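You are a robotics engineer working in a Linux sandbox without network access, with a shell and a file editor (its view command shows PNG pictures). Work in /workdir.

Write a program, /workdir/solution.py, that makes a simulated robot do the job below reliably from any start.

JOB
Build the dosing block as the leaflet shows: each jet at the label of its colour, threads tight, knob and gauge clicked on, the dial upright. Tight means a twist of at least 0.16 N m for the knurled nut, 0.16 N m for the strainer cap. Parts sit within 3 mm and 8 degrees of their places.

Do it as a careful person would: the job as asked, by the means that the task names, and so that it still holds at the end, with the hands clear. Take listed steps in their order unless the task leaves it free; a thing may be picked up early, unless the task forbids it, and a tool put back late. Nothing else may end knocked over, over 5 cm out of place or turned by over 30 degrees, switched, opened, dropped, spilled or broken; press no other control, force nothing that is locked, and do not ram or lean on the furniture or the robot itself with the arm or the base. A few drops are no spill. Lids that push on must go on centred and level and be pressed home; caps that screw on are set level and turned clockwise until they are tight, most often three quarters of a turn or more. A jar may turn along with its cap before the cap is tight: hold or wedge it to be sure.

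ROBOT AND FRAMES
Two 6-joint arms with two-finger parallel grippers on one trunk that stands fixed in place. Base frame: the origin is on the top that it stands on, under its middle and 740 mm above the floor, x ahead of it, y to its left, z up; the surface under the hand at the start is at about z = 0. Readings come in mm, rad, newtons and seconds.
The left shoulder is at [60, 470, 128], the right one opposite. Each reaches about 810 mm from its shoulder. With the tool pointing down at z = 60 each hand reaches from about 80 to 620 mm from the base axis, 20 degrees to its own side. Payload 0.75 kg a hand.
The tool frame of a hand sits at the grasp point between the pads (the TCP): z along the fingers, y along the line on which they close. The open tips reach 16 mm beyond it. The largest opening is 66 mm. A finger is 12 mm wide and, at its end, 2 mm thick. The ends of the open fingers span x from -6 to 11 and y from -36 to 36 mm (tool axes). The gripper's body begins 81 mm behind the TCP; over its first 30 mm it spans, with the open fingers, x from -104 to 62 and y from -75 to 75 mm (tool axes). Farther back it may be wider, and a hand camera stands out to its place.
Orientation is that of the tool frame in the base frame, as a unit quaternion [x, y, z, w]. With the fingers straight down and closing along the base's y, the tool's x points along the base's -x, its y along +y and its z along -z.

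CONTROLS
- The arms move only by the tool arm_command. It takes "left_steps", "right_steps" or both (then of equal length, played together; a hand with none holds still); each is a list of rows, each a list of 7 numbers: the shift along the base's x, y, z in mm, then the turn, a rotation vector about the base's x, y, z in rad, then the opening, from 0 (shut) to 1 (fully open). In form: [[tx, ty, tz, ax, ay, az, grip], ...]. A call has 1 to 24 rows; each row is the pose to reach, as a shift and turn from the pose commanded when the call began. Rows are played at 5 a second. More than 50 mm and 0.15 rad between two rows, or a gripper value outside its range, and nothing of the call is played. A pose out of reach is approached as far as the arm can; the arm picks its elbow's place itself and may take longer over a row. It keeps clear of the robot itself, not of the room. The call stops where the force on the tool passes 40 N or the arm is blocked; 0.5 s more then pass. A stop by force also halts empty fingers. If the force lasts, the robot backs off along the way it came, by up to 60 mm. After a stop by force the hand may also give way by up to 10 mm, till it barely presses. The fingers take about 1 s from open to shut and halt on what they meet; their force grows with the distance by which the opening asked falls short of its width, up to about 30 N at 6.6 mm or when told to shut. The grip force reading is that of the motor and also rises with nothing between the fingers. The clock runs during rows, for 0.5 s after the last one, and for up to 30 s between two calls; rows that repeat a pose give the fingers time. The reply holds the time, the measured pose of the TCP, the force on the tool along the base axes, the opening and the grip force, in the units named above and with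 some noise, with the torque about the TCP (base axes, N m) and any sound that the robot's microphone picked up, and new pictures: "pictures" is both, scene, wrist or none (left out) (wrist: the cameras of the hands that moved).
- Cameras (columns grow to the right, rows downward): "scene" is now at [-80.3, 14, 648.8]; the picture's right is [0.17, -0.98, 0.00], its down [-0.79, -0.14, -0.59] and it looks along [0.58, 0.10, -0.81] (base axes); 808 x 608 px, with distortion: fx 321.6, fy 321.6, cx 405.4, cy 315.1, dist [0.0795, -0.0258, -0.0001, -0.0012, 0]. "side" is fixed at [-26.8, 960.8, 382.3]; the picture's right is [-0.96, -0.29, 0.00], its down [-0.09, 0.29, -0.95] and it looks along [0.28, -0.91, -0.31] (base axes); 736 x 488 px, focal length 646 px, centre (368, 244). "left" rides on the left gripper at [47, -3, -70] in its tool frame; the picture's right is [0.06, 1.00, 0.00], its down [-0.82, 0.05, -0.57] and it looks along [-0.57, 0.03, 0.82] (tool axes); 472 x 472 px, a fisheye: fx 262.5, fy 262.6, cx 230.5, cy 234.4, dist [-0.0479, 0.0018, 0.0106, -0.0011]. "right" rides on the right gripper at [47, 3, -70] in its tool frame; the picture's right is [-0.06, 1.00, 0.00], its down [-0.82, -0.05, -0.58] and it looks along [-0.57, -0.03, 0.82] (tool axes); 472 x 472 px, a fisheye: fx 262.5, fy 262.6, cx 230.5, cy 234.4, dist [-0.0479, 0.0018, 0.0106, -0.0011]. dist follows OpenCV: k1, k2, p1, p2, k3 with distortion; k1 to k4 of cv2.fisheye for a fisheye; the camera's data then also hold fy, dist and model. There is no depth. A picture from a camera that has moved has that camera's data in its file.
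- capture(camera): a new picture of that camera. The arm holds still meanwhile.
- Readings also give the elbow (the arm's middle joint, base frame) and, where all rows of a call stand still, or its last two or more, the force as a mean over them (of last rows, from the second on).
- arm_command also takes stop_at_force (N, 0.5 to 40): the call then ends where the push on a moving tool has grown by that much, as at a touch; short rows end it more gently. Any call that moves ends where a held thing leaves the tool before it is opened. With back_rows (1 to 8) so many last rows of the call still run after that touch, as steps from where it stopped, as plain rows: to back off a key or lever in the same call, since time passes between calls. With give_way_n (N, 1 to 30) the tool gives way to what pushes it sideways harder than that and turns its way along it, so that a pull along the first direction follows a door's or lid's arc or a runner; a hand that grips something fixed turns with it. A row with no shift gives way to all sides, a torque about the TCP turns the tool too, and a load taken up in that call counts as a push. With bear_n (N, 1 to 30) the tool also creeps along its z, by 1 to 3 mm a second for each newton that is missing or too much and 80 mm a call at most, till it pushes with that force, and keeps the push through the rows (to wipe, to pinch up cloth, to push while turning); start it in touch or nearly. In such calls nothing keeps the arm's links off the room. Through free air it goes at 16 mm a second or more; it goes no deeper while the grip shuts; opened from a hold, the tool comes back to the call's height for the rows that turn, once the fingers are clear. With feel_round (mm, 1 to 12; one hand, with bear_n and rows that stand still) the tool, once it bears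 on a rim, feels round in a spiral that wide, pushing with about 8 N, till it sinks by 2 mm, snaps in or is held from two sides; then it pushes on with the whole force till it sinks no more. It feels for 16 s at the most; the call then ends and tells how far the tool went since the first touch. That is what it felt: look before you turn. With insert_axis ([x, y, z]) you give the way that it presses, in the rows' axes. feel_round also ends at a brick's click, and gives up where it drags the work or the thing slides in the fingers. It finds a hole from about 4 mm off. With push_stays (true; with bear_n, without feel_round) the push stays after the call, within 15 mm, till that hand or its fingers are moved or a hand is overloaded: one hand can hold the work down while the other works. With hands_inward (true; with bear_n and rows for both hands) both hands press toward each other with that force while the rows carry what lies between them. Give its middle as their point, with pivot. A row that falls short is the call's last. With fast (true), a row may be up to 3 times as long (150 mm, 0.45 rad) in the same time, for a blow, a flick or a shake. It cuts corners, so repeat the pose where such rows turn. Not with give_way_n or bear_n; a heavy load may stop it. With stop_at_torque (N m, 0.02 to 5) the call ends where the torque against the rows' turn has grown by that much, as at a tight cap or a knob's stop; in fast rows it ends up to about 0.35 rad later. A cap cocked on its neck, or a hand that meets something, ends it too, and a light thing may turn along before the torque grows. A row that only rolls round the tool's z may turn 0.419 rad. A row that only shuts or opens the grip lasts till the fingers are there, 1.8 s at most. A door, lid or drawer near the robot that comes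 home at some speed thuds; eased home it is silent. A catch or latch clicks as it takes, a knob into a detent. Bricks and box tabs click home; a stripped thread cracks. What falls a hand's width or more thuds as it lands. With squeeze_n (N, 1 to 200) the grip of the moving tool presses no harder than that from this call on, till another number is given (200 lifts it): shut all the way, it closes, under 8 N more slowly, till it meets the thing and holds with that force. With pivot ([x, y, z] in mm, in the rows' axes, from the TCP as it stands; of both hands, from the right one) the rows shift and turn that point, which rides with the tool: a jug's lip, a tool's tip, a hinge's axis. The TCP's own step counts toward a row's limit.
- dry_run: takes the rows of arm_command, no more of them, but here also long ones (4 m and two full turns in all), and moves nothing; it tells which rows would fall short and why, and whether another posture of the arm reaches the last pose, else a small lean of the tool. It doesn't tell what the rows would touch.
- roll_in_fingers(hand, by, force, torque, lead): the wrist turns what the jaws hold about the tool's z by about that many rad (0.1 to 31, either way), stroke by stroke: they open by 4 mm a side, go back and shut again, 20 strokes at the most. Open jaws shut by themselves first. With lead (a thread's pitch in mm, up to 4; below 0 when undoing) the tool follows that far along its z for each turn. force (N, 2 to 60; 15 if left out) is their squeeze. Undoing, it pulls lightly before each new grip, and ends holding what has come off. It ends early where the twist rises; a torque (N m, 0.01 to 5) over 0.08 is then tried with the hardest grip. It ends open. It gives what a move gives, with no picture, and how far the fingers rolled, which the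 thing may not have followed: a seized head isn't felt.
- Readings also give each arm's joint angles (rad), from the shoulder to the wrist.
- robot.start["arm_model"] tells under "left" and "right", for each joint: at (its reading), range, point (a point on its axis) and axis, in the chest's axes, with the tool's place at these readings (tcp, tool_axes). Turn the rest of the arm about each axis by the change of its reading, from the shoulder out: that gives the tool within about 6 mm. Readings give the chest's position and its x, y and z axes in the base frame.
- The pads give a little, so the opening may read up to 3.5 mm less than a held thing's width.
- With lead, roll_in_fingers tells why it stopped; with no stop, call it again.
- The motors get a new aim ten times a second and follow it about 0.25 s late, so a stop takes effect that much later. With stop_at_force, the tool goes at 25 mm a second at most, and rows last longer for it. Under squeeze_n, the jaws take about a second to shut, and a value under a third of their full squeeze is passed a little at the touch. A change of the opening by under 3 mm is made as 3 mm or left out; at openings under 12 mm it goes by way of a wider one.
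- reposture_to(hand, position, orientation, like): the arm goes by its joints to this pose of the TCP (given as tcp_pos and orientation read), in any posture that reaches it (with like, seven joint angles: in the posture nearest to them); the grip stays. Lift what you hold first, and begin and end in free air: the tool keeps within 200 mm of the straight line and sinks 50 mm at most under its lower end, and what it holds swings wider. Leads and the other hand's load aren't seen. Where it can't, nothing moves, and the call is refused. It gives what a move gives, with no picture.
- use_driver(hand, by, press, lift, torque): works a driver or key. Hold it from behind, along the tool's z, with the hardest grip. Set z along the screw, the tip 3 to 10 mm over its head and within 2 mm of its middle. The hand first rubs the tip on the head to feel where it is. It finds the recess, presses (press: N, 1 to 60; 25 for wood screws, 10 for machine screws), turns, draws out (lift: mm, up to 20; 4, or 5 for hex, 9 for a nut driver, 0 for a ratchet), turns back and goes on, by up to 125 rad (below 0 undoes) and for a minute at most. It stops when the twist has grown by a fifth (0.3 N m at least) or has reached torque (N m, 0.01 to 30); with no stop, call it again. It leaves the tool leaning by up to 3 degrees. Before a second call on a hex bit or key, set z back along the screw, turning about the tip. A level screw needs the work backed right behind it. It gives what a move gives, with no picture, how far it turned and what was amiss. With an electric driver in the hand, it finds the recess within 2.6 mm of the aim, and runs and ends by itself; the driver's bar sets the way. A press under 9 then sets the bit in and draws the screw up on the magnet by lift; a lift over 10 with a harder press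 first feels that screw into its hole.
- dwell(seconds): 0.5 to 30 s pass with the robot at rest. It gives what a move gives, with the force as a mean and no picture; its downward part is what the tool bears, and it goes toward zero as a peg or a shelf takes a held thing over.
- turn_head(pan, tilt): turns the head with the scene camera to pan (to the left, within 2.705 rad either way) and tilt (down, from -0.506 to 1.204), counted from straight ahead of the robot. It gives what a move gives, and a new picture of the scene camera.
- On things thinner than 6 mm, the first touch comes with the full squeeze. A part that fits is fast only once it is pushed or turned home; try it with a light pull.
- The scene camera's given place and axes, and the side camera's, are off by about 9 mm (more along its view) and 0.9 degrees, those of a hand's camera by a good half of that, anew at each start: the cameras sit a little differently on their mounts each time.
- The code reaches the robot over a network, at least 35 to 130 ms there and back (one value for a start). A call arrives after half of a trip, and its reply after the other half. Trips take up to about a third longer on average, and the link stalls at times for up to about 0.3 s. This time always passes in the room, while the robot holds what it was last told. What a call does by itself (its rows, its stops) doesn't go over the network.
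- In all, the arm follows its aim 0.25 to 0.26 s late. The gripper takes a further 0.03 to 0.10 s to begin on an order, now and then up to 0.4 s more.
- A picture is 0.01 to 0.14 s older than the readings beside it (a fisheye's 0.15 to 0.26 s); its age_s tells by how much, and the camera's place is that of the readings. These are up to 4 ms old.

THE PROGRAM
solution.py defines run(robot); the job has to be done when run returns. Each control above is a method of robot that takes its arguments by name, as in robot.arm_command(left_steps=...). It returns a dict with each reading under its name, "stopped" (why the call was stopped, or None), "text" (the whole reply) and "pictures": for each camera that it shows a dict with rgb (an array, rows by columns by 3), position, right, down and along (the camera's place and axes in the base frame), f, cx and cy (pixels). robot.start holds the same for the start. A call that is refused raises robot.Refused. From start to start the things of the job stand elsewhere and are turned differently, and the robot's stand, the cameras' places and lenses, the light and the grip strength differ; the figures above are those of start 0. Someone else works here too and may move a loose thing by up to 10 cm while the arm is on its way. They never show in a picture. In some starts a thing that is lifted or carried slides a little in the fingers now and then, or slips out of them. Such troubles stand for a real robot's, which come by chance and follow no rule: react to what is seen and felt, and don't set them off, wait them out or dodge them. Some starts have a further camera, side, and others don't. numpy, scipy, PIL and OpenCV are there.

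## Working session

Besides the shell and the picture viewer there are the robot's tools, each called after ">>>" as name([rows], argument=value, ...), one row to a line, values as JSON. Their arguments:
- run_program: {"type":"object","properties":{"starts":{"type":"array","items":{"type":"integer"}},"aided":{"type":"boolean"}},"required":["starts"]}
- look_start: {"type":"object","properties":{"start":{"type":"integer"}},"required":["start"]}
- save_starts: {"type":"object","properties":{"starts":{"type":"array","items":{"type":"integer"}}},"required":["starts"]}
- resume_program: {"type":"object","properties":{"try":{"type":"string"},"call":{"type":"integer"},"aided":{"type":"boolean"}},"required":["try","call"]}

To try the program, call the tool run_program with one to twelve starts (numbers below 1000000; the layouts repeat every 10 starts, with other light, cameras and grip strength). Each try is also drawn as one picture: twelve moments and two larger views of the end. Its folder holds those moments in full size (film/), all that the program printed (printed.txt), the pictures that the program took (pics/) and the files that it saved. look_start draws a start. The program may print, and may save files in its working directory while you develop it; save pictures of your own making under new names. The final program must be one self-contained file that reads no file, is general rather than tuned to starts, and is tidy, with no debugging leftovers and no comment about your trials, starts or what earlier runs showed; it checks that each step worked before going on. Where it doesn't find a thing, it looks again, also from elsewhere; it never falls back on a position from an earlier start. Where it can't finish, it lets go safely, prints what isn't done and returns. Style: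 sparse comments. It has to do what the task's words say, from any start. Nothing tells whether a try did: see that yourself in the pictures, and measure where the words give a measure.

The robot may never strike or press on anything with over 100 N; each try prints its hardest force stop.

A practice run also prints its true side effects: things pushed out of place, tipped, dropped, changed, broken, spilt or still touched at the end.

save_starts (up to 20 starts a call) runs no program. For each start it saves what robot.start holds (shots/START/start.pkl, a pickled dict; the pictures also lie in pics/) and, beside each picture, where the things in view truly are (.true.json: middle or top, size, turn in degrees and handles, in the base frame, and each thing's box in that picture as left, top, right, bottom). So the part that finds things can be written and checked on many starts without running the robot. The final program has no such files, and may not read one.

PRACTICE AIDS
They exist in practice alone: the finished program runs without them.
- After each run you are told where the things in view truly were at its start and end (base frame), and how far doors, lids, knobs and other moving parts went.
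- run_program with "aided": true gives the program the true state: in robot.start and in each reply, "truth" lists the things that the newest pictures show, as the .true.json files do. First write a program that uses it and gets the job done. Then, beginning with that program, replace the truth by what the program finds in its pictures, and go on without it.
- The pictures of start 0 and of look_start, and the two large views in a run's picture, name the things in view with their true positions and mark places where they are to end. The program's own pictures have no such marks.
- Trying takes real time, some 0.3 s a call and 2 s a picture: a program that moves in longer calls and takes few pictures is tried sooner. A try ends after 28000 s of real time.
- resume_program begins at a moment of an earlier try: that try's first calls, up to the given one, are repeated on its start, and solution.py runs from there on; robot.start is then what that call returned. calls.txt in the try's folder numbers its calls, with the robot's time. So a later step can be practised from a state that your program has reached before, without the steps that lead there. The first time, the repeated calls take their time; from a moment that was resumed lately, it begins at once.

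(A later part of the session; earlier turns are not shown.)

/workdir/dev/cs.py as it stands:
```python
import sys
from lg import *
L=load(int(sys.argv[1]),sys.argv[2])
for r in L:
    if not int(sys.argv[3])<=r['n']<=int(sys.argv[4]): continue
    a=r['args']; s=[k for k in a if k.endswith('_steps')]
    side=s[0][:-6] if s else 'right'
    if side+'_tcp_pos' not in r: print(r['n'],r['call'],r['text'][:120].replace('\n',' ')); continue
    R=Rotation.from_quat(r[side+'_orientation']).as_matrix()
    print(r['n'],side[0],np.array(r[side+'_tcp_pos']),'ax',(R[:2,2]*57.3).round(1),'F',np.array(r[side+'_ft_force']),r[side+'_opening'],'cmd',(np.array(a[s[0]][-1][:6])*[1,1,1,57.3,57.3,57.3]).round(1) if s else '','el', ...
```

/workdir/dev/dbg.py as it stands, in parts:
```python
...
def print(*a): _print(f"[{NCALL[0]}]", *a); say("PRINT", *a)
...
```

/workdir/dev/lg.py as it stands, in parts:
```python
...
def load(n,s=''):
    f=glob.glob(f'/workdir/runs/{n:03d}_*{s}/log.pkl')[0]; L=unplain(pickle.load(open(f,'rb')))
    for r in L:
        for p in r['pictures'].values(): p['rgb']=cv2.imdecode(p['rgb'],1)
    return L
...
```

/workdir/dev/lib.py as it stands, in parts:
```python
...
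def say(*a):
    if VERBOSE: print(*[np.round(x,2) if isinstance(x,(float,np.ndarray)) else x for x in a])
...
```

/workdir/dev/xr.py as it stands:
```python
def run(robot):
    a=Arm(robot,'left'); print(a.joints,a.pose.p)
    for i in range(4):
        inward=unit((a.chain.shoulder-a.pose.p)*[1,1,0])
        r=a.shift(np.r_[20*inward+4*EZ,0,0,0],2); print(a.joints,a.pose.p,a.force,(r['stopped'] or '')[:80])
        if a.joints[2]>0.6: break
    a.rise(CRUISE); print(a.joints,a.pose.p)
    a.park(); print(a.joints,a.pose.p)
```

>>> run_program(starts=[61,62,63,64,65,66,67,68], aided=true)

```text
start 61: the program ran to its end; ended at 1125 s after 815 calls; force stops 0; side effects: none; picture: runs/041_start61/film.png
truly, at the start (base frame, mm): dosing block middle [376.0, 101.0, 30.0], turned -95.0 degrees; check valve middle [405.0, 417.0, 17.0], turned -90.0 degrees; green jet middle [330.0, 293.0, 13.0], turned -90.0 degrees; hose tail middle [237.0, 403.0, 26.0], turned -178.0 degrees; check valve middle [405.0, 355.0, 17.0], turned -90.0 degrees; blue jet middle [305.0, 441.0, 13.0], turned -155.0 degrees; hose tail middle [283.0, 337.0, 26.0], turned 102.0 degrees; check valve middle [405.0, 293.0, 17.0], turned -90.0 degrees; red jet middle [282.0, 381.0, 13.0], turned 159.0 degrees; hose tail middle [225.0, 318.0, 26.0], turned 86.0 degrees; mesh strainer middle [330.0, -115.0, 24.0], turned -90.0 degrees; knurled nut middle [405.0, -107.0, 23.0], turned -90.0 degrees; knurled nut middle [405.0, -175.0, 23.0], turned -90.0 degrees; knurled nut middle [405.0, -243.0, 23.0], turned -90.0 degrees; strainer cap middle [339.0, -180.0, 26.0], turned -19.0 degrees; flow knob middle [185.0, -113.0, 11.0], turned 101.0 degrees
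truly, at the end (base frame, mm): dosing block middle [376.0, 101.0, 30.0], turned -95.0 degrees; check valve middle [136.0, 74.0, 13.0], turned -170.0 degrees; green jet middle [330.0, 293.0, 13.0], turned -90.0 degrees; hose tail middle [237.0, 403.0, 26.0], turned -178.0 degrees; check valve middle [405.0, 355.0, 17.0], turned -90.0 degrees; blue jet middle [198.0, 135.0, 9.0], turned -160.0 degrees; hose tail middle [283.0, 337.0, 26.0], turned 102.0 degrees; check valve middle [405.0, 293.0, 17.0], turned -90.0 degrees; red jet middle [282.0, 381.0, 13.0], turned 159.0 degrees; hose tail middle [248.0, 208.0, 22.0], turned -35.0 degrees; mesh strainer middle [211.0, 12.0, 20.0], turned -74.0 degrees; knurled nut middle [405.0, -107.0, 23.0], turned -90.0 degrees; knurled nut middle [197.0, 74.0, 19.0], turned 75.0 degrees; knurled nut middle [37.0, 136.0, 19.0], turned 82.0 degrees; strainer cap middle [112.0, 158.0, 22.0], turned -148.0 degrees; flow knob middle [152.0, -46.0, 11.0], turned 127.0 degrees
[74] DROP blue jet [296. 432.  99.]
[79] attempt 1: slipped
[136] RECOVERED blue 62
[175] DROP hose tail [225. 307.  92.]
[180] attempt 1: slipped
[195] RECOVERED tail 20
[234] DROP mesh strainer [ 326. -118.   92.]
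[239] attempt 1: slipped
[298] RECOVERED mesh 64
[335] DROP check valve [389. 314. 183.]
[339] attempt 1: slipped
[438] RECOVERED valve 103
[478] DROP flow knob [ 183. -121.   91.]
[483] attempt 1: slipped
[534] RECOVERED knob 56
[574] DROP strainer cap [ 333. -185.  115.]
[579] attempt 1: slipped
[644] RECOVERED cap 70
[680] DROP knurled nut [ 402. -246.  135.]
[685] attempt 1: slipped
[791] RECOVERED nut 111
[815] calls 815 real 866 cpu 158 sim 1125.0

start 62: the program ran to its end; ended at 1456 s after 1004 calls; force stops 0; side effects: none; picture: runs/041_start62/film.png
truly, at the start (base frame, mm): dosing block middle [307.0, 100.0, 30.0], turned -163.0 degrees; check valve middle [405.0, 417.0, 17.0], turned -90.0 degrees; green jet middle [330.0, 293.0, 13.0], turned -90.0 degrees; hose tail middle [300.0, 398.0, 26.0], turned -173.0 degrees; check valve middle [405.0, 355.0, 17.0], turned -90.0 degrees; blue jet middle [276.0, 487.0, 9.0], turned -107.0 degrees; hose tail middle [182.0, 244.0, 22.0], turned -142.0 degrees; check valve middle [405.0, 293.0, 17.0], turned -90.0 degrees; red jet middle [330.0, 355.0, 13.0], turned -90.0 degrees; hose tail middle [167.0, 348.0, 22.0], turned 13.0 degrees; mesh strainer middle [330.0, -115.0, 24.0], turned -90.0 degrees; knurled nut middle [405.0, -107.0, 23.0], turned -90.0 degrees; knurled nut middle [405.0, -175.0, 23.0], turned -90.0 degrees; knurled nut middle [405.0, -243.0, 23.0], turned -90.0 degrees; strainer cap middle [322.0, -202.0, 26.0], turned -104.0 degrees; flow knob middle [259.0, -155.0, 15.0], turned 25.0 degrees
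truly, at the end (base frame, mm): dosing block middle [307.0, 100.0, 30.0], turned -163.0 degrees; check valve middle [406.0, 423.0, 17.0], turned -91.0 degrees; green jet middle [297.0, 292.0, 13.0], turned -59.0 degrees; hose tail middle [258.0, 335.0, 26.0], turned -137.0 degrees; check valve middle [101.0, -96.0, 13.0], turned -71.0 degrees; blue jet middle [111.0, 189.0, 9.0], turned 88.0 degrees; hose tail middle [182.0, 244.0, 22.0], turned -142.0 degrees; check valve middle [404.0, 299.0, 17.0], turned -91.0 degrees; red jet middle [330.0, 362.0, 13.0], turned -91.0 degrees; hose tail middle [167.0, 348.0, 22.0], turned 13.0 degrees; mesh strainer middle [122.0, 85.0, 20.0], turned -114.0 degrees; knurled nut middle [400.0, -109.0, 23.0], turned -88.0 degrees; knurled nut middle [402.0, -177.0, 23.0], turned -88.0 degrees; knurled nut middle [152.0, -48.0, 19.0], turned 71.0 degrees; strainer cap middle [363.0, -25.0, 22.0], turned -109.0 degrees; flow knob middle [284.0, 226.0, 11.0], turned 28.0 degrees
[70] DROP blue jet [270. 480. 110.]
[75] attempt 1: slipped
[166] RECOVERED blue 96
[204] DROP knurled nut [ 392. -244.  128.]
[209] attempt 1: slipped
[311] RECOVERED nut 107
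[352] DROP mesh strainer [ 322. -112.   99.]
[357] attempt 1: slipped
[421] RECOVERED mesh 69
[460] DROP strainer cap [234. -96. 179.]
[464] attempt 1: slipped
[564] RECOVERED cap 104
[603] DROP hose tail [301. 268. 182.]
[607] attempt 1: slipped
[629] attempt 2: the fingers did not close cleanly on the hose tail
[728] RECOVERED tail 125
[763] DROP flow knob [ 251. -165.   91.]
[768] attempt 1: slipped
[821] RECOVERED knob 58
[856] DROP check valve [404. 350. 121.]
[861] attempt 1: slipped
[888] attempt 2: the check valve does not come down on the table
[980] RECOVERED valve 124
[1004] calls 1004 real 1103 cpu 221 sim 1455.9

start 63: the program ran to its end; ended at 1339 s after 915 calls; force stops 0; side effects: none; picture: runs/041_start63/film.png
truly, at the start (base frame, mm): dosing block middle [357.0, 150.0, 30.0], turned -85.0 degrees; check valve middle [405.0, 467.0, 17.0], turned -90.0 degrees; green jet middle [330.0, 343.0, 13.0], turned -90.0 degrees; hose tail middle [278.0, 457.0, 26.0], turned 103.0 degrees; check valve middle [405.0, 405.0, 17.0], turned -90.0 degrees; blue jet middle [330.0, 467.0, 13.0], turned -90.0 degrees; hose tail middle [176.0, 299.0, 22.0], turned 102.0 degrees; check valve middle [405.0, 343.0, 17.0], turned -90.0 degrees; red jet middle [327.0, 426.0, 13.0], turned -134.0 degrees; hose tail middle [287.0, 356.0, 26.0], turned 25.0 degrees; mesh strainer middle [330.0, -65.0, 24.0], turned -90.0 degrees; knurled nut middle [405.0, -57.0, 23.0], turned -90.0 degrees; knurled nut middle [405.0, -125.0, 23.0], turned -90.0 degrees; knurled nut middle [405.0, -193.0, 23.0], turned -90.0 degrees; strainer cap middle [345.0, -254.0, 22.0], turned 130.0 degrees; flow knob middle [173.0, -22.0, 11.0], turned 9.0 degrees
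truly, at the end (base frame, mm): dosing block middle [357.0, 150.0, 30.0], turned -85.0 degrees; check valve middle [213.0, 212.0, 13.0], turned 91.0 degrees; green jet middle [330.0, 343.0, 13.0], turned -90.0 degrees; hose tail middle [99.0, 247.0, 22.0], turned -159.0 degrees; check valve middle [212.0, 130.0, 13.0], turned -173.0 degrees; blue jet middle [138.0, 165.0, 9.0], turned -83.0 degrees; hose tail middle [176.0, 299.0, 22.0], turned 102.0 degrees; check valve middle [405.0, 343.0, 17.0], turned -90.0 degrees; red jet middle [327.0, 426.0, 13.0], turned -134.0 degrees; hose tail middle [287.0, 356.0, 26.0], turned 25.0 degrees; mesh strainer middle [224.0, 58.0, 20.0], turned -51.0 degrees; knurled nut middle [400.0, -55.0, 23.0], turned -89.0 degrees; knurled nut middle [401.0, -123.0, 23.0], turned -89.0 degrees; knurled nut middle [140.0, 62.0, 19.0], turned -45.0 degrees; strainer cap middle [226.0, -81.0, 23.0], turned -87.0 degrees; flow knob middle [117.0, -96.0, 11.0], turned -144.0 degrees
[68] DROP mesh strainer [216. -11. 194.]
[72] attempt 1: slipped
[131] RECOVERED mesh 63
[169] DROP knurled nut [ 408. -201.  108.]
[174] attempt 1: slipped
[227] RECOVERED nut 58
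[265] DROP blue jet [350. 363. 180.]
[269] attempt 1: slipped
[372] RECOVERED blue 107
[413] DROP strainer cap [ 345. -262.   79.]
[418] attempt 1: slipped
[478] RECOVERED cap 65
[516] DROP hose tail [298. 455. 129.]
[521] attempt 1: slipped
[610] RECOVERED tail 94
[646] DROP check valve [353. 166. 175.]
[650] attempt 1: slipped
[665] RECOVERED valve 19
[707] DROP flow knob [283.  64. 182.]
[711] attempt 1: slipped
[815] attempt 2: the flow knob does not come down on the table
[891] RECOVERED knob 184
[915] calls 915 real 1018 cpu 219 sim 1339.3

start 64: the program ran to its end; ended at 1321 s after 970 calls; force stops 4, the hardest at 48 N; side effects: none; picture: runs/041_start64/film.png
truly, at the start (base frame, mm): dosing block middle [281.0, 112.0, 30.0], turned -3.0 degrees; check valve middle [405.0, 417.0, 17.0], turned -90.0 degrees; green jet middle [330.0, 293.0, 13.0], turned -90.0 degrees; hose tail middle [240.0, 398.0, 26.0], turned -37.0 degrees; check valve middle [405.0, 355.0, 17.0], turned -90.0 degrees; blue jet middle [316.0, 421.0, 13.0], turned -38.0 degrees; hose tail middle [171.0, 253.0, 22.0], turned 124.0 degrees; check valve middle [405.0, 293.0, 17.0], turned -90.0 degrees; red jet middle [299.0, 330.0, 13.0], turned -50.0 degrees; hose tail middle [180.0, 347.0, 22.0], turned 78.0 degrees; mesh strainer middle [330.0, -115.0, 24.0], turned -90.0 degrees; knurled nut middle [405.0, -107.0, 23.0], turned -90.0 degrees; knurled nut middle [405.0, -175.0, 23.0], turned -90.0 degrees; knurled nut middle [405.0, -243.0, 23.0], turned -90.0 degrees; strainer cap middle [345.0, -226.0, 26.0], turned -172.0 degrees; flow knob middle [233.0, -164.0, 15.0], turned -93.0 degrees
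truly, at the end (base frame, mm): dosing block middle [281.0, 112.0, 30.0], turned -3.0 degrees; check valve middle [256.0, 291.0, 17.0], turned -96.0 degrees; green jet middle [330.0, 293.0, 13.0], turned -90.0 degrees; hose tail middle [240.0, 398.0, 26.0], turned -37.0 degrees; check valve middle [405.0, 355.0, 17.0], turned -90.0 degrees; blue jet middle [32.0, 269.0, 9.0], turned 81.0 degrees; hose tail middle [164.0, 361.0, 10.0], turned -29.0 degrees; check valve middle [405.0, 293.0, 17.0], turned -90.0 degrees; red jet middle [304.0, -30.0, 9.0], turned -50.0 degrees; hose tail middle [186.0, 348.0, 22.0], turned 80.0 degrees; mesh strainer middle [128.0, -89.0, 20.0], turned 175.0 degrees; knurled nut middle [106.0, 207.0, 19.0], turned 155.0 degrees; knurled nut middle [405.0, -175.0, 23.0], turned -90.0 degrees; knurled nut middle [201.0, -31.0, 19.0], turned 150.0 degrees; strainer cap middle [94.0, 126.0, 22.0], turned 104.0 degrees; flow knob middle [128.0, -8.0, 11.0], turned -15.0 degrees
[70] DROP strainer cap [ 340. -227.   99.]
[75] attempt 1: slipped
[256] RECOVERED cap 186
[294] DROP check valve [362. 317. 189.]
[298] attempt 1: slipped
[400] RECOVERED valve 106
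[443] DROP mesh strainer [ 322. -111.  126.]
[448] attempt 1: slipped
[516] RECOVERED mesh 73
[556] DROP knurled nut [217.   2. 173.]
[560] attempt 1: slipped
[662] RECOVERED nut 106
[699] DROP hose tail [172. 255. 124.]
[704] attempt 1: slipped
[717] attempt 2: stopped in row 1 (left hand): the force on the tool passed its limit at 48 N (the readings are from after the stop)
[728] attempt 3: stopped in row 1 (left hand): the force on the tool passed its limit at 40 N (the readings are from after the stop)
[739] attempt 4: stopped in row 1 (left hand): the force on the tool passed its limit at 46 N (the readings are from after the stop)
[750] attempt 5: stopped in row 1 (left hand): the force on the tool passed its limit at 42 N (the readings are from after the stop)
[750] LOST tail
[777] DROP blue jet [298. 239. 186.]
[781] attempt 1: slipped
[846] RECOVERED blue 69
[884] DROP flow knob [ 229. -161.  118.]
[889] attempt 1: slipped
[943] RECOVERED knob 59
[970] calls 970 real 957 cpu 175 sim 1321.2

start 65: the program ran to its end; ended at 1591 s after 1024 calls; force stops 0; side effects: dose bowl on the floor; picture: runs/041_start65/film.png
truly, at the start (base frame, mm): dosing block middle [331.0, 98.0, 30.0], turned -173.0 degrees; check valve middle [404.0, 466.0, 17.0], turned -90.0 degrees; green jet middle [328.0, 343.0, 13.0], turned -90.0 degrees; hose tail middle [254.0, 482.0, 26.0], turned 21.0 degrees; check valve middle [404.0, 404.0, 17.0], turned -91.0 degrees; blue jet middle [330.0, 486.0, 13.0], turned -172.0 degrees; hose tail middle [165.0, 349.0, 22.0], turned 52.0 degrees; check valve middle [403.0, 342.0, 17.0], turned -91.0 degrees; red jet middle [292.0, 398.0, 13.0], turned 37.0 degrees; hose tail middle [248.0, 400.0, 26.0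], turned -24.0 degrees; mesh strainer middle [330.0, -65.0, 24.0], turned -90.0 degrees; knurled nut middle [405.0, -57.0, 23.0], turned -90.0 degrees; knurled nut middle [405.0, -125.0, 23.0], turned -90.0 degrees; knurled nut middle [405.0, -193.0, 23.0], turned -90.0 degrees; strainer cap middle [289.0, -262.0, 22.0], turned 105.0 degrees; flow knob middle [175.0, -97.0, 11.0], turned 57.0 degrees
truly, at the end (base frame, mm): dosing block middle [330.0, 100.0, 30.0], turned -174.0 degrees; check valve middle [329.0, 238.0, 13.0], turned 166.0 degrees; green jet middle [241.0, 227.0, 9.0], turned -150.0 degrees; hose tail middle [245.0, 481.0, 26.0], turned 21.0 degrees; check valve middle [395.0, 404.0, 17.0], turned -90.0 degrees; blue jet middle [326.0, 486.0, 13.0], turned -172.0 degrees; hose tail middle [165.0, 349.0, 22.0], turned 52.0 degrees; check valve middle [394.0, 342.0, 17.0], turned -90.0 degrees; red jet middle [432.0, 426.0, 13.0], turned -1.0 degrees; hose tail middle [142.0, 114.0, 22.0], turned 141.0 degrees; mesh strainer middle [128.0, 210.0, 20.0], turned -166.0 degrees; knurled nut middle [405.0, -58.0, 23.0], turned -90.0 degrees; knurled nut middle [405.0, -126.0, 23.0], turned -90.0 degrees; knurled nut middle [53.0, 146.0, 19.0], turned -61.0 degrees; strainer cap middle [-408.0, -29.0, -718.0], turned 33.0 degrees; flow knob middle [155.0, -35.0, 11.0], turned 5.0 degrees
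[73] DROP flow knob [ 177. -101.   67.]
[78] attempt 1: slipped
[104] RECOVERED knob 31
[142] DROP strainer cap [ 289. -261.  116.]
[147] attempt 1: slipped
[199] attempt 2: no strainer cap is to be found within reach
[250] attempt 3: no strainer cap is to be found within reach
[301] attempt 4: no strainer cap is to be found within reach
[353] attempt 5: no strainer cap is to be found within reach
[353] LOST cap
[368] DROP hose tail [251. 395. 135.]
[373] attempt 1: slipped
[486] RECOVERED tail 118
[539] attempt 1: the fingers did not close cleanly on the red jet
[556] attempt 2: the fingers did not close cleanly on the red jet
[573] attempt 3: the fingers did not close cleanly on the red jet
[590] attempt 4: the fingers did not close cleanly on the red jet
[606] attempt 5: the fingers did not close cleanly on the red jet
[606] LOST red
[623] DROP knurled nut [ 401. -192.   98.]
[628] attempt 1: slipped
[677] RECOVERED nut 54
[714] DROP mesh strainer [328. -65.  96.]
[719] attempt 1: slipped
[736] attempt 2: the fingers did not close cleanly on the mesh strainer
[757] attempt 3: the fingers did not close cleanly on the mesh strainer
[861] RECOVERED mesh 147
[898] DROP check valve [401. 461. 133.]
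[903] attempt 1: slipped
[998] RECOVERED valve 100
[1024] calls 1024 real 1185 cpu 258 sim 1591.0

start 66: the program ran to its end; ended at 1252 s after 950 calls; force stops 0; side effects: none; picture: runs/041_start66/film.png
truly, at the start (base frame, mm): dosing block middle [273.0, 91.0, 30.0], turned 177.0 degrees; check valve middle [405.0, 417.0, 17.0], turned -90.0 degrees; green jet middle [330.0, 293.0, 13.0], turned -90.0 degrees; hose tail middle [271.0, 383.0, 26.0], turned -166.0 degrees; check valve middle [405.0, 355.0, 17.0], turned -90.0 degrees; blue jet middle [277.0, 481.0, 9.0], turned 145.0 degrees; hose tail middle [180.0, 309.0, 22.0], turned -112.0 degrees; check valve middle [405.0, 293.0, 17.0], turned -90.0 degrees; red jet middle [310.0, 356.0, 13.0], turned 167.0 degrees; hose tail middle [232.0, 292.0, 26.0], turned -143.0 degrees; mesh strainer middle [330.0, -115.0, 24.0], turned -90.0 degrees; knurled nut middle [405.0, -107.0, 23.0], turned -90.0 degrees; knurled nut middle [405.0, -175.0, 23.0], turned -90.0 degrees; knurled nut middle [405.0, -243.0, 23.0], turned -90.0 degrees; strainer cap middle [330.0, -225.0, 26.0], turned -90.0 degrees; flow knob middle [163.0, -161.0, 11.0], turned 164.0 degrees
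truly, at the end (base frame, mm): dosing block middle [273.0, 91.0, 30.0], turned 177.0 degrees; check valve middle [352.0, 439.0, 17.0], turned -114.0 degrees; green jet middle [84.0, 137.0, 9.0], turned 101.0 degrees; hose tail middle [271.0, 383.0, 26.0], turned -165.0 degrees; check valve middle [405.0, 355.0, 17.0], turned -90.0 degrees; blue jet middle [277.0, 481.0, 9.0], turned 145.0 degrees; hose tail middle [180.0, 309.0, 22.0], turned -112.0 degrees; check valve middle [405.0, 293.0, 17.0], turned -90.0 degrees; red jet middle [310.0, 356.0, 13.0], turned 167.0 degrees; hose tail middle [131.0, -76.0, 22.0], turned 118.0 degrees; mesh strainer middle [194.0, -29.0, 20.0], turned 118.0 degrees; knurled nut middle [405.0, -107.0, 23.0], turned -90.0 degrees; knurled nut middle [424.0, 204.0, 19.0], turned -35.0 degrees; knurled nut middle [405.0, -243.0, 23.0], turned -90.0 degrees; strainer cap middle [149.0, 235.0, 22.0], turned 72.0 degrees; flow knob middle [109.0, 87.0, 11.0], turned -171.0 degrees
[75] DROP hose tail [249. 228. 193.]
[79] attempt 1: slipped
[140] RECOVERED tail 65
[176] DROP green jet [323. 303.  99.]
[181] attempt 1: slipped
[280] RECOVERED green 104
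[324] DROP mesh strainer [ 322. -110.  128.]
[329] attempt 1: slipped
[424] RECOVERED mesh 100
[461] DROP strainer cap [238. -65. 186.]
[465] attempt 1: slipped
[576] attempt 2: the strainer cap does not come down on the table
[630] RECOVERED cap 169
[667] DROP flow knob [ 157. -152.  108.]
[672] attempt 1: slipped
[728] RECOVERED knob 61
[765] DROP check valve [402. 430.  88.]
[770] attempt 1: slipped
[827] RECOVERED valve 62
[864] DROP knurled nut [ 396. -170.  116.]
[869] attempt 1: slipped
[922] RECOVERED nut 58
[950] calls 950 real 994 cpu 184 sim 1252.1

start 67: the program ran to its end; ended at 1167 s after 805 calls; force stops 0; side effects: none; picture: runs/041_start67/film.png
truly, at the start (base frame, mm): dosing block middle [335.0, 78.0, 30.0], turned -86.0 degrees; check valve middle [405.0, 417.0, 17.0], turned -90.0 degrees; green jet middle [330.0, 293.0, 13.0], turned -90.0 degrees; hose tail middle [322.0, 489.0, 22.0], turned 171.0 degrees; check valve middle [405.0, 355.0, 17.0], turned -90.0 degrees; blue jet middle [285.0, 484.0, 9.0], turned -1.0 degrees; hose tail middle [189.0, 317.0, 22.0], turned 14.0 degrees; check valve middle [405.0, 293.0, 17.0], turned -90.0 degrees; red jet middle [304.0, 353.0, 13.0], turned 73.0 degrees; hose tail middle [255.0, 293.0, 26.0], turned -90.0 degrees; mesh strainer middle [330.0, -115.0, 24.0], turned -90.0 degrees; knurled nut middle [405.0, -107.0, 23.0], turned -90.0 degrees; knurled nut middle [405.0, -175.0, 23.0], turned -90.0 degrees; knurled nut middle [405.0, -243.0, 23.0], turned -90.0 degrees; strainer cap middle [348.0, -169.0, 26.0], turned -170.0 degrees; flow knob middle [160.0, -157.0, 11.0], turned -144.0 degrees
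truly, at the end (base frame, mm): dosing block middle [335.0, 78.0, 30.0], turned -86.0 degrees; check valve middle [157.0, 243.0, 13.0], turned -44.0 degrees; green jet middle [330.0, 293.0, 13.0], turned -90.0 degrees; hose tail middle [322.0, 489.0, 22.0], turned 171.0 degrees; check valve middle [405.0, 355.0, 17.0], turned -90.0 degrees; blue jet middle [285.0, 484.0, 9.0], turned -1.0 degrees; hose tail middle [182.0, 159.0, 22.0], turned -81.0 degrees; check valve middle [405.0, 293.0, 17.0], turned -90.0 degrees; red jet middle [134.0, 86.0, 9.0], turned -175.0 degrees; hose tail middle [255.0, 293.0, 26.0], turned -90.0 degrees; mesh strainer middle [196.0, 11.0, 20.0], turned 111.0 degrees; knurled nut middle [405.0, -107.0, 23.0], turned -90.0 degrees; knurled nut middle [209.0, 87.0, 19.0], turned -43.0 degrees; knurled nut middle [405.0, -243.0, 23.0], turned -90.0 degrees; strainer cap middle [71.0, 151.0, 22.0], turned 68.0 degrees; flow knob middle [148.0, -64.0, 11.0], turned -145.0 degrees
[73] DROP mesh strainer [ 318. -120.  142.]
[78] attempt 1: slipped
[170] RECOVERED mesh 97
[208] DROP hose tail [186. 309. 100.]
[213] attempt 1: slipped
[230] RECOVERED tail 22
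[269] DROP flow knob [ 150. -164.   68.]
[274] attempt 1: slipped
[327] RECOVERED knob 58
[364] DROP red jet [300. 343. 121.]
[369] attempt 1: slipped
[466] RECOVERED red 102
[508] DROP strainer cap [ 294. -128.  176.]
[512] attempt 1: slipped
[573] RECOVERED cap 65
[617] DROP check valve [415. 375. 106.]
[622] attempt 1: slipped
[682] RECOVERED valve 65
[722] DROP knurled nut [ 395. -181.   79.]
[728] attempt 1: slipped
[779] RECOVERED nut 57
[805] calls 805 real 844 cpu 151 sim 1166.9

start 68: the program ran to its end; ended at 1252 s after 904 calls; force stops 0; side effects: none; picture: runs/041_start68/film.png
truly, at the start (base frame, mm): dosing block middle [346.0, 94.0, 30.0], turned -94.0 degrees; check valve middle [405.0, 417.0, 17.0], turned -90.0 degrees; green jet middle [330.0, 293.0, 13.0], turned -90.0 degrees; hose tail middle [226.0, 473.0, 22.0], turned 104.0 degrees; check valve middle [405.0, 355.0, 17.0], turned -90.0 degrees; blue jet middle [281.0, 494.0, 9.0], turned 56.0 degrees; hose tail middle [165.0, 293.0, 22.0], turned -27.0 degrees; check valve middle [405.0, 293.0, 17.0], turned -90.0 degrees; red jet middle [277.0, 402.0, 13.0], turned -84.0 degrees; hose tail middle [191.0, 343.0, 22.0], turned 73.0 degrees; mesh strainer middle [330.0, -115.0, 24.0], turned -90.0 degrees; knurled nut middle [405.0, -107.0, 23.0], turned -90.0 degrees; knurled nut middle [405.0, -175.0, 23.0], turned -90.0 degrees; knurled nut middle [405.0, -243.0, 23.0], turned -90.0 degrees; strainer cap middle [93.0, -224.0, 22.0], turned 78.0 degrees; flow knob middle [179.0, -109.0, 11.0], turned 154.0 degrees
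truly, at the end (base frame, mm): dosing block middle [346.0, 95.0, 30.0], turned -94.0 degrees; check valve middle [120.0, 108.0, 13.0], turned -179.0 degrees; green jet middle [330.0, 293.0, 13.0], turned -90.0 degrees; hose tail middle [226.0, 473.0, 22.0], turned 104.0 degrees; check valve middle [405.0, 355.0, 17.0], turned -90.0 degrees; blue jet middle [281.0, 494.0, 9.0], turned 56.0 degrees; hose tail middle [175.0, 282.0, 22.0], turned -121.0 degrees; check valve middle [405.0, 293.0, 17.0], turned -90.0 degrees; red jet middle [208.0, 104.0, 9.0], turned 81.0 degrees; hose tail middle [191.0, 343.0, 22.0], turned 73.0 degrees; mesh strainer middle [197.0, 11.0, 20.0], turned -110.0 degrees; knurled nut middle [94.0, 226.0, 19.0], turned 5.0 degrees; knurled nut middle [405.0, -175.0, 23.0], turned -90.0 degrees; knurled nut middle [405.0, -243.0, 23.0], turned -90.0 degrees; strainer cap middle [32.0, 150.0, 22.0], turned -7.0 degrees; flow knob middle [123.0, -92.0, 11.0], turned 151.0 degrees
[70] DROP mesh strainer [ 328. -121.   89.]
[75] attempt 1: slipped
[140] RECOVERED mesh 70
[184] DROP red jet [282. 394.  91.]
[189] attempt 1: slipped
[250] RECOVERED red 66
[290] DROP hose tail [160. 292. 130.]
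[295] attempt 1: slipped
[311] RECOVERED tail 21
[349] DROP check valve [354. 101. 170.]
[353] attempt 1: slipped
[370] attempt 2: the fingers did not close cleanly on the check valve
[429] RECOVERED valve 80
[471] DROP flow knob [ 182. -114.  112.]
[476] attempt 1: slipped
[529] RECOVERED knob 58
[571] DROP strainer cap [174. -34. 185.]
[575] attempt 1: slipped
[595] RECOVERED cap 24
[631] DROP knurled nut [ 401. -118.  108.]
[636] attempt 1: slipped
[685] attempt 2: the fingers did not close cleanly on the knurled nut
[700] attempt 3: the fingers did not close cleanly on the knurled nut
[880] RECOVERED nut 249
[904] calls 904 real 939 cpu 173 sim 1251.4
```

```bash
cd /workdir/dev; export OMP_NUM_THREADS=1 OPENBLAS_NUM_THREADS=1; cat > sy.sh <<'E'
awk -v a=$3 -v b=$4 '{n=substr($1,2)+0; if ($1 ~ /^\[[0-9]+\]$/ && n>=a && n<=b) print}' /workdir/runs/0$1_start$2/say.txt | cut -c1-${5:-170}
E
sh sy.sh 41 65 515 575; echo; sh sy.sh 41 64 704 729; python cs.py 41 64 709 718; python - <<'E'
from lg import *
ims=[]
for st,a,b in (('65',520,575),('64',706,730)):
    L=load(41,st); P=[r for r in L if a<=r['n']<=b and r['pictures']]
    print([r['n'] for r in P])
    t=[cv2.resize(r['pictures'][r['side']]['rgb'][60:300,110:350],(300,300),interpolation=cv2.INTER_CUBIC) for r in P[:5]]
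    ims.append(np.hstack(t+[t[0]*0]*(5-len(t))))
cv2.imwrite('/tmp/a.png',np.vstack(ims)[:,:,::-1])
E
```

```text
[516]  observed [('check valve', 407, 402, 18, 0.93, 0.0), ('hose tail', 257, 481, 26, 0.71, 0.0)]
[516] inspect failed True
[520]  observed [('check valve', 407, 464, 18, 1.0, 0.0), ('check valve', 406, 402, 18, 0.93, 0.0), ('check valve', 405, 339, 18, 0.92, 0.0), ('red jet', 444, 424, 13, 0.
[521] seen red jet [443.62 415.61  13.76] 91.33 0.76 -4.58
[523]  observed [('check valve', 407, 464, 17, 0.96, 0.0), ('check valve', 406, 401, 19, 0.87, 0.0), ('check valve', 405, 339, 18, 0.87, 0.0), ('red jet', 444, 424, 15, 0
[524] seen red jet [443.72 414.67  17.87] 89.95 0.75 -1.53
[527]  observed [('check valve', 407, 463, 19, 0.97, 0.0), ('check valve', 406, 401, 18, 0.9, 0.0), ('check valve', 404, 338, 17, 0.81, 0.0), ('red jet', 444, 423, 13, 0.
[529] seen red jet [443.79 414.96  13.96] 92.51 0.88 -0.47
[534] leaned look 0.7 [ 0.33 -1.12  0.17] 71.19
[539] gripped 19.7 [-7.1   0.4  13.79] short 0.09
[539] PRINT attempt 1: the fingers did not close cleanly on the red jet
[545]  observed [('check valve', 405, 464, 18, 0.95, 0.0), ('check valve', 404, 339, 19, 0.91, 0.0), ('check valve', 405, 401, 18, 0.89, 0.0), ('red jet', 443, 425, 11, 0
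[546] seen red jet [442.95 416.6   11.58] 93.17 0.7 2.27
[556] gripped 19.7 [15.86  0.31 10.4 ] short 2.06
[556] PRINT attempt 2: the fingers did not close cleanly on the red jet
[561]  observed [('check valve', 402, 339, 19, 0.95, 0.0), ('check valve', 402, 401, 19, 0.94, 0.0), ('check valve', 403, 464, 18, 0.93, 0.0), ('red jet', 440, 426, 11, 0
[562] seen red jet [439.35 417.07  12.09] 93.82 0.78 -1.21
[573] gripped 19.7 [15.73 -0.   10.26] short 2.13
[573] PRINT attempt 3: the fingers did not close cleanly on the red jet

[704] checkpoint 0
[704] PRINT attempt 1: slipped
[707]  observed [('green jet', 331, 296, 9, 0.98, 0.0), ('knurled nut', 105, 209, 18, 0.98, 0.0), ('check valve', 254, 294, 18, 0.93, 0.0), ('strainer cap', 93, 128, 23, 
[710]  observed [('check valve', 255, 293, 17, 0.84, 0.0), ('hose tail', 163, 362, 9, 0.72, 1.8)]
[711] seen hose tail [172.59 379.57  17.03] 106.2 0.76 -37.49
[715] leaned look 0.64 [ 0.24  3.15 -0.85] 54.02
[717] STOPPED stopped in row 1 (left hand): the force on the tool passed its limit at 48 N (the readings are from after the stop); the commanded pose is now the measured 
[717] PRINT attempt 2: stopped in row 1 (left hand): the force on the tool passed its limit at 48 N (the readings are from after the stop)
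[721]  observed [('check valve', 255, 293, 17, 0.9, 0.0), ('hose tail', 162, 362, 9, 0.81, 1.8)]
[722] seen hose tail [171.19 380.44  15.83] 104.48 0.83 -34.82
[726] leaned look 0.66 [ 0.58  1.7  -0.08] 58.74
[728] STOPPED stopped in row 1 (left hand): the force on the tool passed its limit at 40 N (the readings are from after the stop); the commanded pose is now the measured 
[728] PRINT attempt 3: stopped in row 1 (left hand): the force on the tool passed its limit at 40 N (the readings are from after the stop)
709 l [159.8 357.4 131.5] ax [-0.7 -1.1] F [ 0.6 -0.7  2.4] 65.7 cmd [ -1.9   2.3 -56.2  -1.6   0.5   0.5] el 2.478    
710 l [159.6 357.4 130.9] ax [-0.7 -1.1] F [ 0.7 -1.5  3.6] 65.7 cmd [0. 0. 0. 0. 0. 0.] el 2.482   PIC 
711 dry_run every row is in reach
712 l [159.9 357.9 129.9] ax [-1. -1.] F [0.5 1.2 0. ] 24.3 cmd [0. 0. 0. 0. 0. 0.] el 2.482    
713 l [152.3 349.7  94.9] ax [20.1 39.4] F [ 0.2  4.5 -0.6] 24.3 cmd [ -7.1  -9.9 -34.5  46.3 -23.8  -0.8] el 2.395    
714 l [152.5 345.1  50.2] ax [20.3 39.4] F [ 0.4 -2.3  3. ] 24.3 cmd [ -0.1  -2.1 -46.7   0.1  -0.3   0.2] el 2.424    
715 l [152.4 345.3  49.7] ax [20.4 39.3] F [-0.1 -1.9  3.1] 24.3 cmd [0. 0. 0. 0. 0. 0.] el 2.424   PIC 
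716 l [152.4 349.8  28.9] ax [20.5 39.3] F [-1.6 -2.1 10.5] 24.3 cmd [  0.3   5.3 -23.    0.2   0.2   0.1] el 2.452    
717 l [152.8 351.6  28.1] ax [21.1 40. ] F [-1.3 -2.7  3. ] 24.0 cmd [ 0.6  1.4 -9.5  0.3  0.3  0.1] el 2.452 stopped in row 1 (left hand): the force on the tool passed its limit at 48 N (the readings are from after the stop); the commanded pose is now the measured one   
718 l [153.8 352.4 173. ] ax [20.8 40.3] F [-1.9  0.9 -4.3] 24.3 cmd [  1.4   1.3 148.9  -0.   -0.   -0. ] el 2.271    
[520, 523, 527, 534, 545, 561]
[707, 710, 715, 721, 726]
```

View /tmp/a.png

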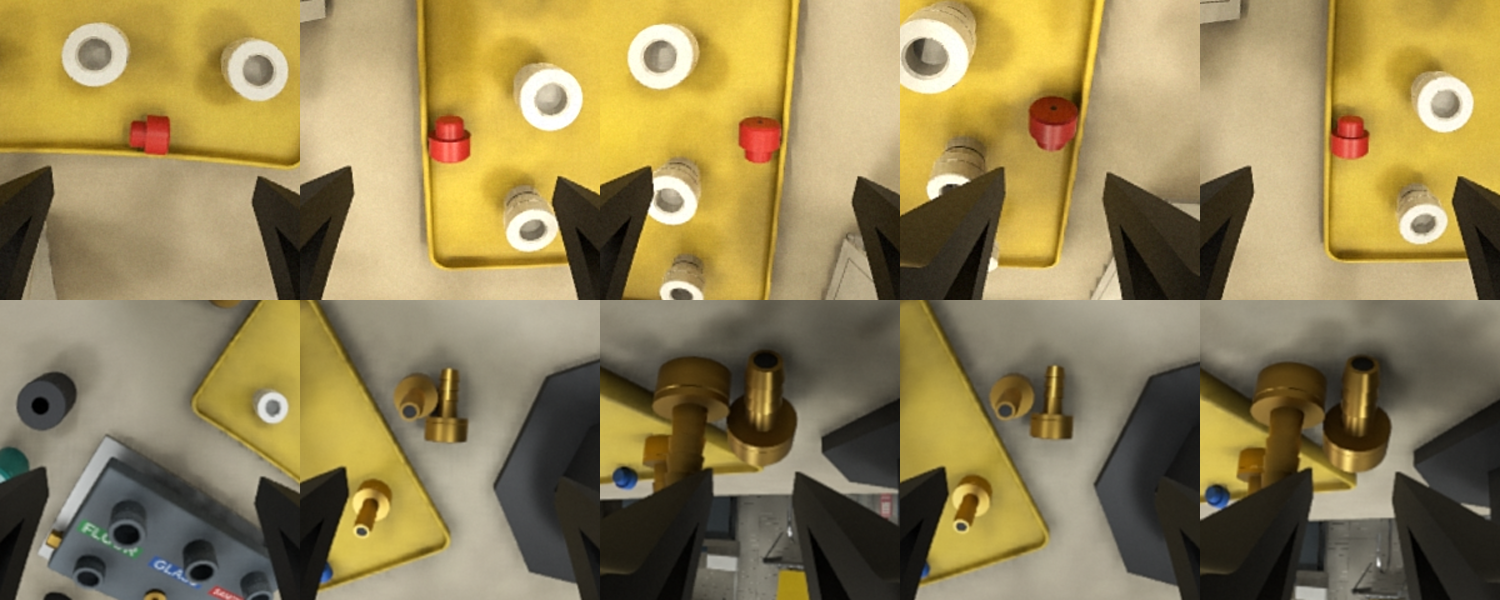

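```bash
cd /workdir/dev; export OMP_NUM_THREADS=1 OPENBLAS_NUM_THREADS=1; sh sy.sh 41 62 872 895 200| cut -c1-200; python cs.py 41 62 882 888 | cut -c1-140; sh sy.sh 41 63 795 820 200; python cs.py 41 63 809 815| cut -c1-140; sh sy.sh 41 66 555 580 200;  python cs.py 41 66 570 576| cut -c1-140; cat res.sh
```

```text
[873] leaned look 0.77 [-0.34  0.5  -2.15] 144.39
[878] gripped 24.1 [-7.9  -0.56 -2.61] short -0.04
[883] spot [380.   334.93  13.44] [0. 1. 0.] 25.16
[887] held [0.69, 0.37, 0.38, 0.4, 0.7, 0.55, 0.48, 0.46, 0.39] 0.5 [-10.     0.71  -1.  ] moved [-2.09  0.71  1.6   0.27  0.1  -0.  ] axis [33.44 -0.22 46.53]
[887]  observed []
[888] PRINT attempt 2: the check valve does not come down on the table
[892] spot [217.47 -52.99  13.44] [0.96 0.27 0.  ] 23.45
[895] held [0.62, 0.36, 0.31, 0.3, 0.59, 0.56, 0.57, 0.58, 0.43] 0.49 [-10.03  -0.05  -1.11] moved [-0.04 -0.76 -0.11  0.13  0.42  0.  ] axis [33.78 -0.32 46.28]
[895]  observed []
882 dry_run left hand would fall short: row 4, 5 (row 4: joint 6 at its end (1 is at the shoulder); short by 13.0 mm and 1.902 rad; 
883 dry_run every row is in reach
884 l [369.9 323.6 187.2] ax [ 0.1 45.6] F [-3.2  3.2  0.7] 24.1 cmd [ 57.5  61.3   0.2   9.3  99.5 -94.6] el 1.557    
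885 l [386.1 342.2 190.2] ax [ 0.6 48.2] F [ 1.6 -1.4  2.5] 24.1 cmd [ 14.6  19.7   1.5   4.8  33.7 -24.1] el 1.559    
886 l [395.4 348.8  60.7] ax [ 2.  47.4] F [ 0.3 -0.1  9.2] 24.1 cmd [  10.4    4.8 -134.    -1.3   -0.3   -1.3] el 1.721    
887 l [395.7 348.9  60.5] ax [ 2.  47.3] F [-0.5 -0.5  9.3] 24.1 cmd [0. 0. 0. 0. 0. 0.] el 1.721   PIC 
888 l [397.7 349.1  57.4] ax [ 2.2 46.8] F [-0.1  5.4 37. ] 24.1 cmd [ -6.7  -4.9 -19.5  -0.2   0.   -0.4] el 1.723    
[797] SHORT
[798] SHORT
[799] SHORT
[815] SHORT
[815] PRINT attempt 2: the flow knob does not come down on the table
[820] spot [121.64 -59.96   7.67] [-0.39  0.01  0.92] 15.04
809 l [154.5 -35.4  37.6] ax [36.6 21.8] F [0.3 4.2 1.3] 32.5 cmd [-0.7 -1.5 -1.5 -0.1 -0.2 -0.2] el 0.737    
810 l [154.5 -35.4  37.6] ax [36.6 21.8] F [-1.   5.   0.7] 32.5 cmd [-0.7 -1.6 -1.5 -0.2 -0.2 -0.2] el 0.737    
811 l [154.6 -35.4  37.5] ax [36.6 21.8] F [0.2 5.2 0.4] 32.5 cmd [-0.7 -1.6 -1.5 -0.2 -0.2 -0.2] el 0.737    
812 l [154.6 -35.4  37.5] ax [36.6 21.8] F [0.  4.5 0.7] 32.5 cmd [-0.7 -1.6 -1.5 -0.2 -0.2 -0.2] el 0.737    
813 l [154.6 -35.4  37.4] ax [36.6 21.8] F [-0.5  4.6  0.6] 32.5 cmd [-0.7 -1.6 -1.5 -0.2 -0.2 -0.2] el 0.737    
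814 l [154.6 -35.4  37.4] ax [36.6 21.8] F [-1.1  3.5  0.8] 32.5 cmd [-0.7 -1.6 -1.5 -0.2 -0.2 -0.2] el 0.737    
815 l [154.7 -35.4  37.3] ax [36.6 21.8] F [-0.6  3.5  1.6] 32.5 cmd [-0.7 -1.6 -1.5 -0.2 -0.2 -0.2] el 0.737    OOR
[576] PRINT attempt 2: the strainer cap does not come down on the table
570 r [ 85.3 215.5  56.1] ax [19.2 34.1] F [ 0.   4.4 -0.3] 36.5 cmd [-0.3 -0.4 -1.5  0.2  0.   0.1] el 0.862    
571 r [ 85.3 215.5  56. ] ax [19.2 34.1] F [-0.5  3.1  0.7] 36.5 cmd [-0.3 -0.4 -1.5  0.2  0.   0.1] el 0.862    
572 r [ 85.3 215.4  56. ] ax [19.2 34.1] F [ 0.1  3.5 -0.2] 36.5 cmd [-0.3 -0.4 -1.5  0.2  0.   0.1] el 0.862    
573 r [ 85.3 215.4  56. ] ax [19.2 34.1] F [-1.   4.3  0.4] 36.5 cmd [-0.3 -0.4 -1.5  0.2  0.   0.1] el 0.862    
574 r [ 85.4 215.4  55.9] ax [19.2 34.1] F [-1.2  7.9  0. ] 36.5 cmd [-0.3 -0.4 -1.5  0.2  0.1  0.1] el 0.862    
575 r [ 85.4 215.3  55.9] ax [19.2 34.1] F [-0.5  7.4  0.7] 36.5 cmd [-0.4 -0.4 -1.5  0.2  0.   0.1] el 0.862    
576 r [ 85.4 215.3  55.8] ax [19.2 34.1] F [0.  6.4 0.4] 36.5 cmd [-0.4 -0.3 -1.5  0.2  0.   0.1] el 0.862    
# res.sh TRYDIR CALL [extra]
cd /workdir/dev
cat > xr.py <<F
SAVE=True
def run(robot):
    job=restore(robot,"$(ls -d /workdir/runs/$1*)/state_$2.pkl")
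    ${3:-job.work()}
F
python build.py debug xr.py
```

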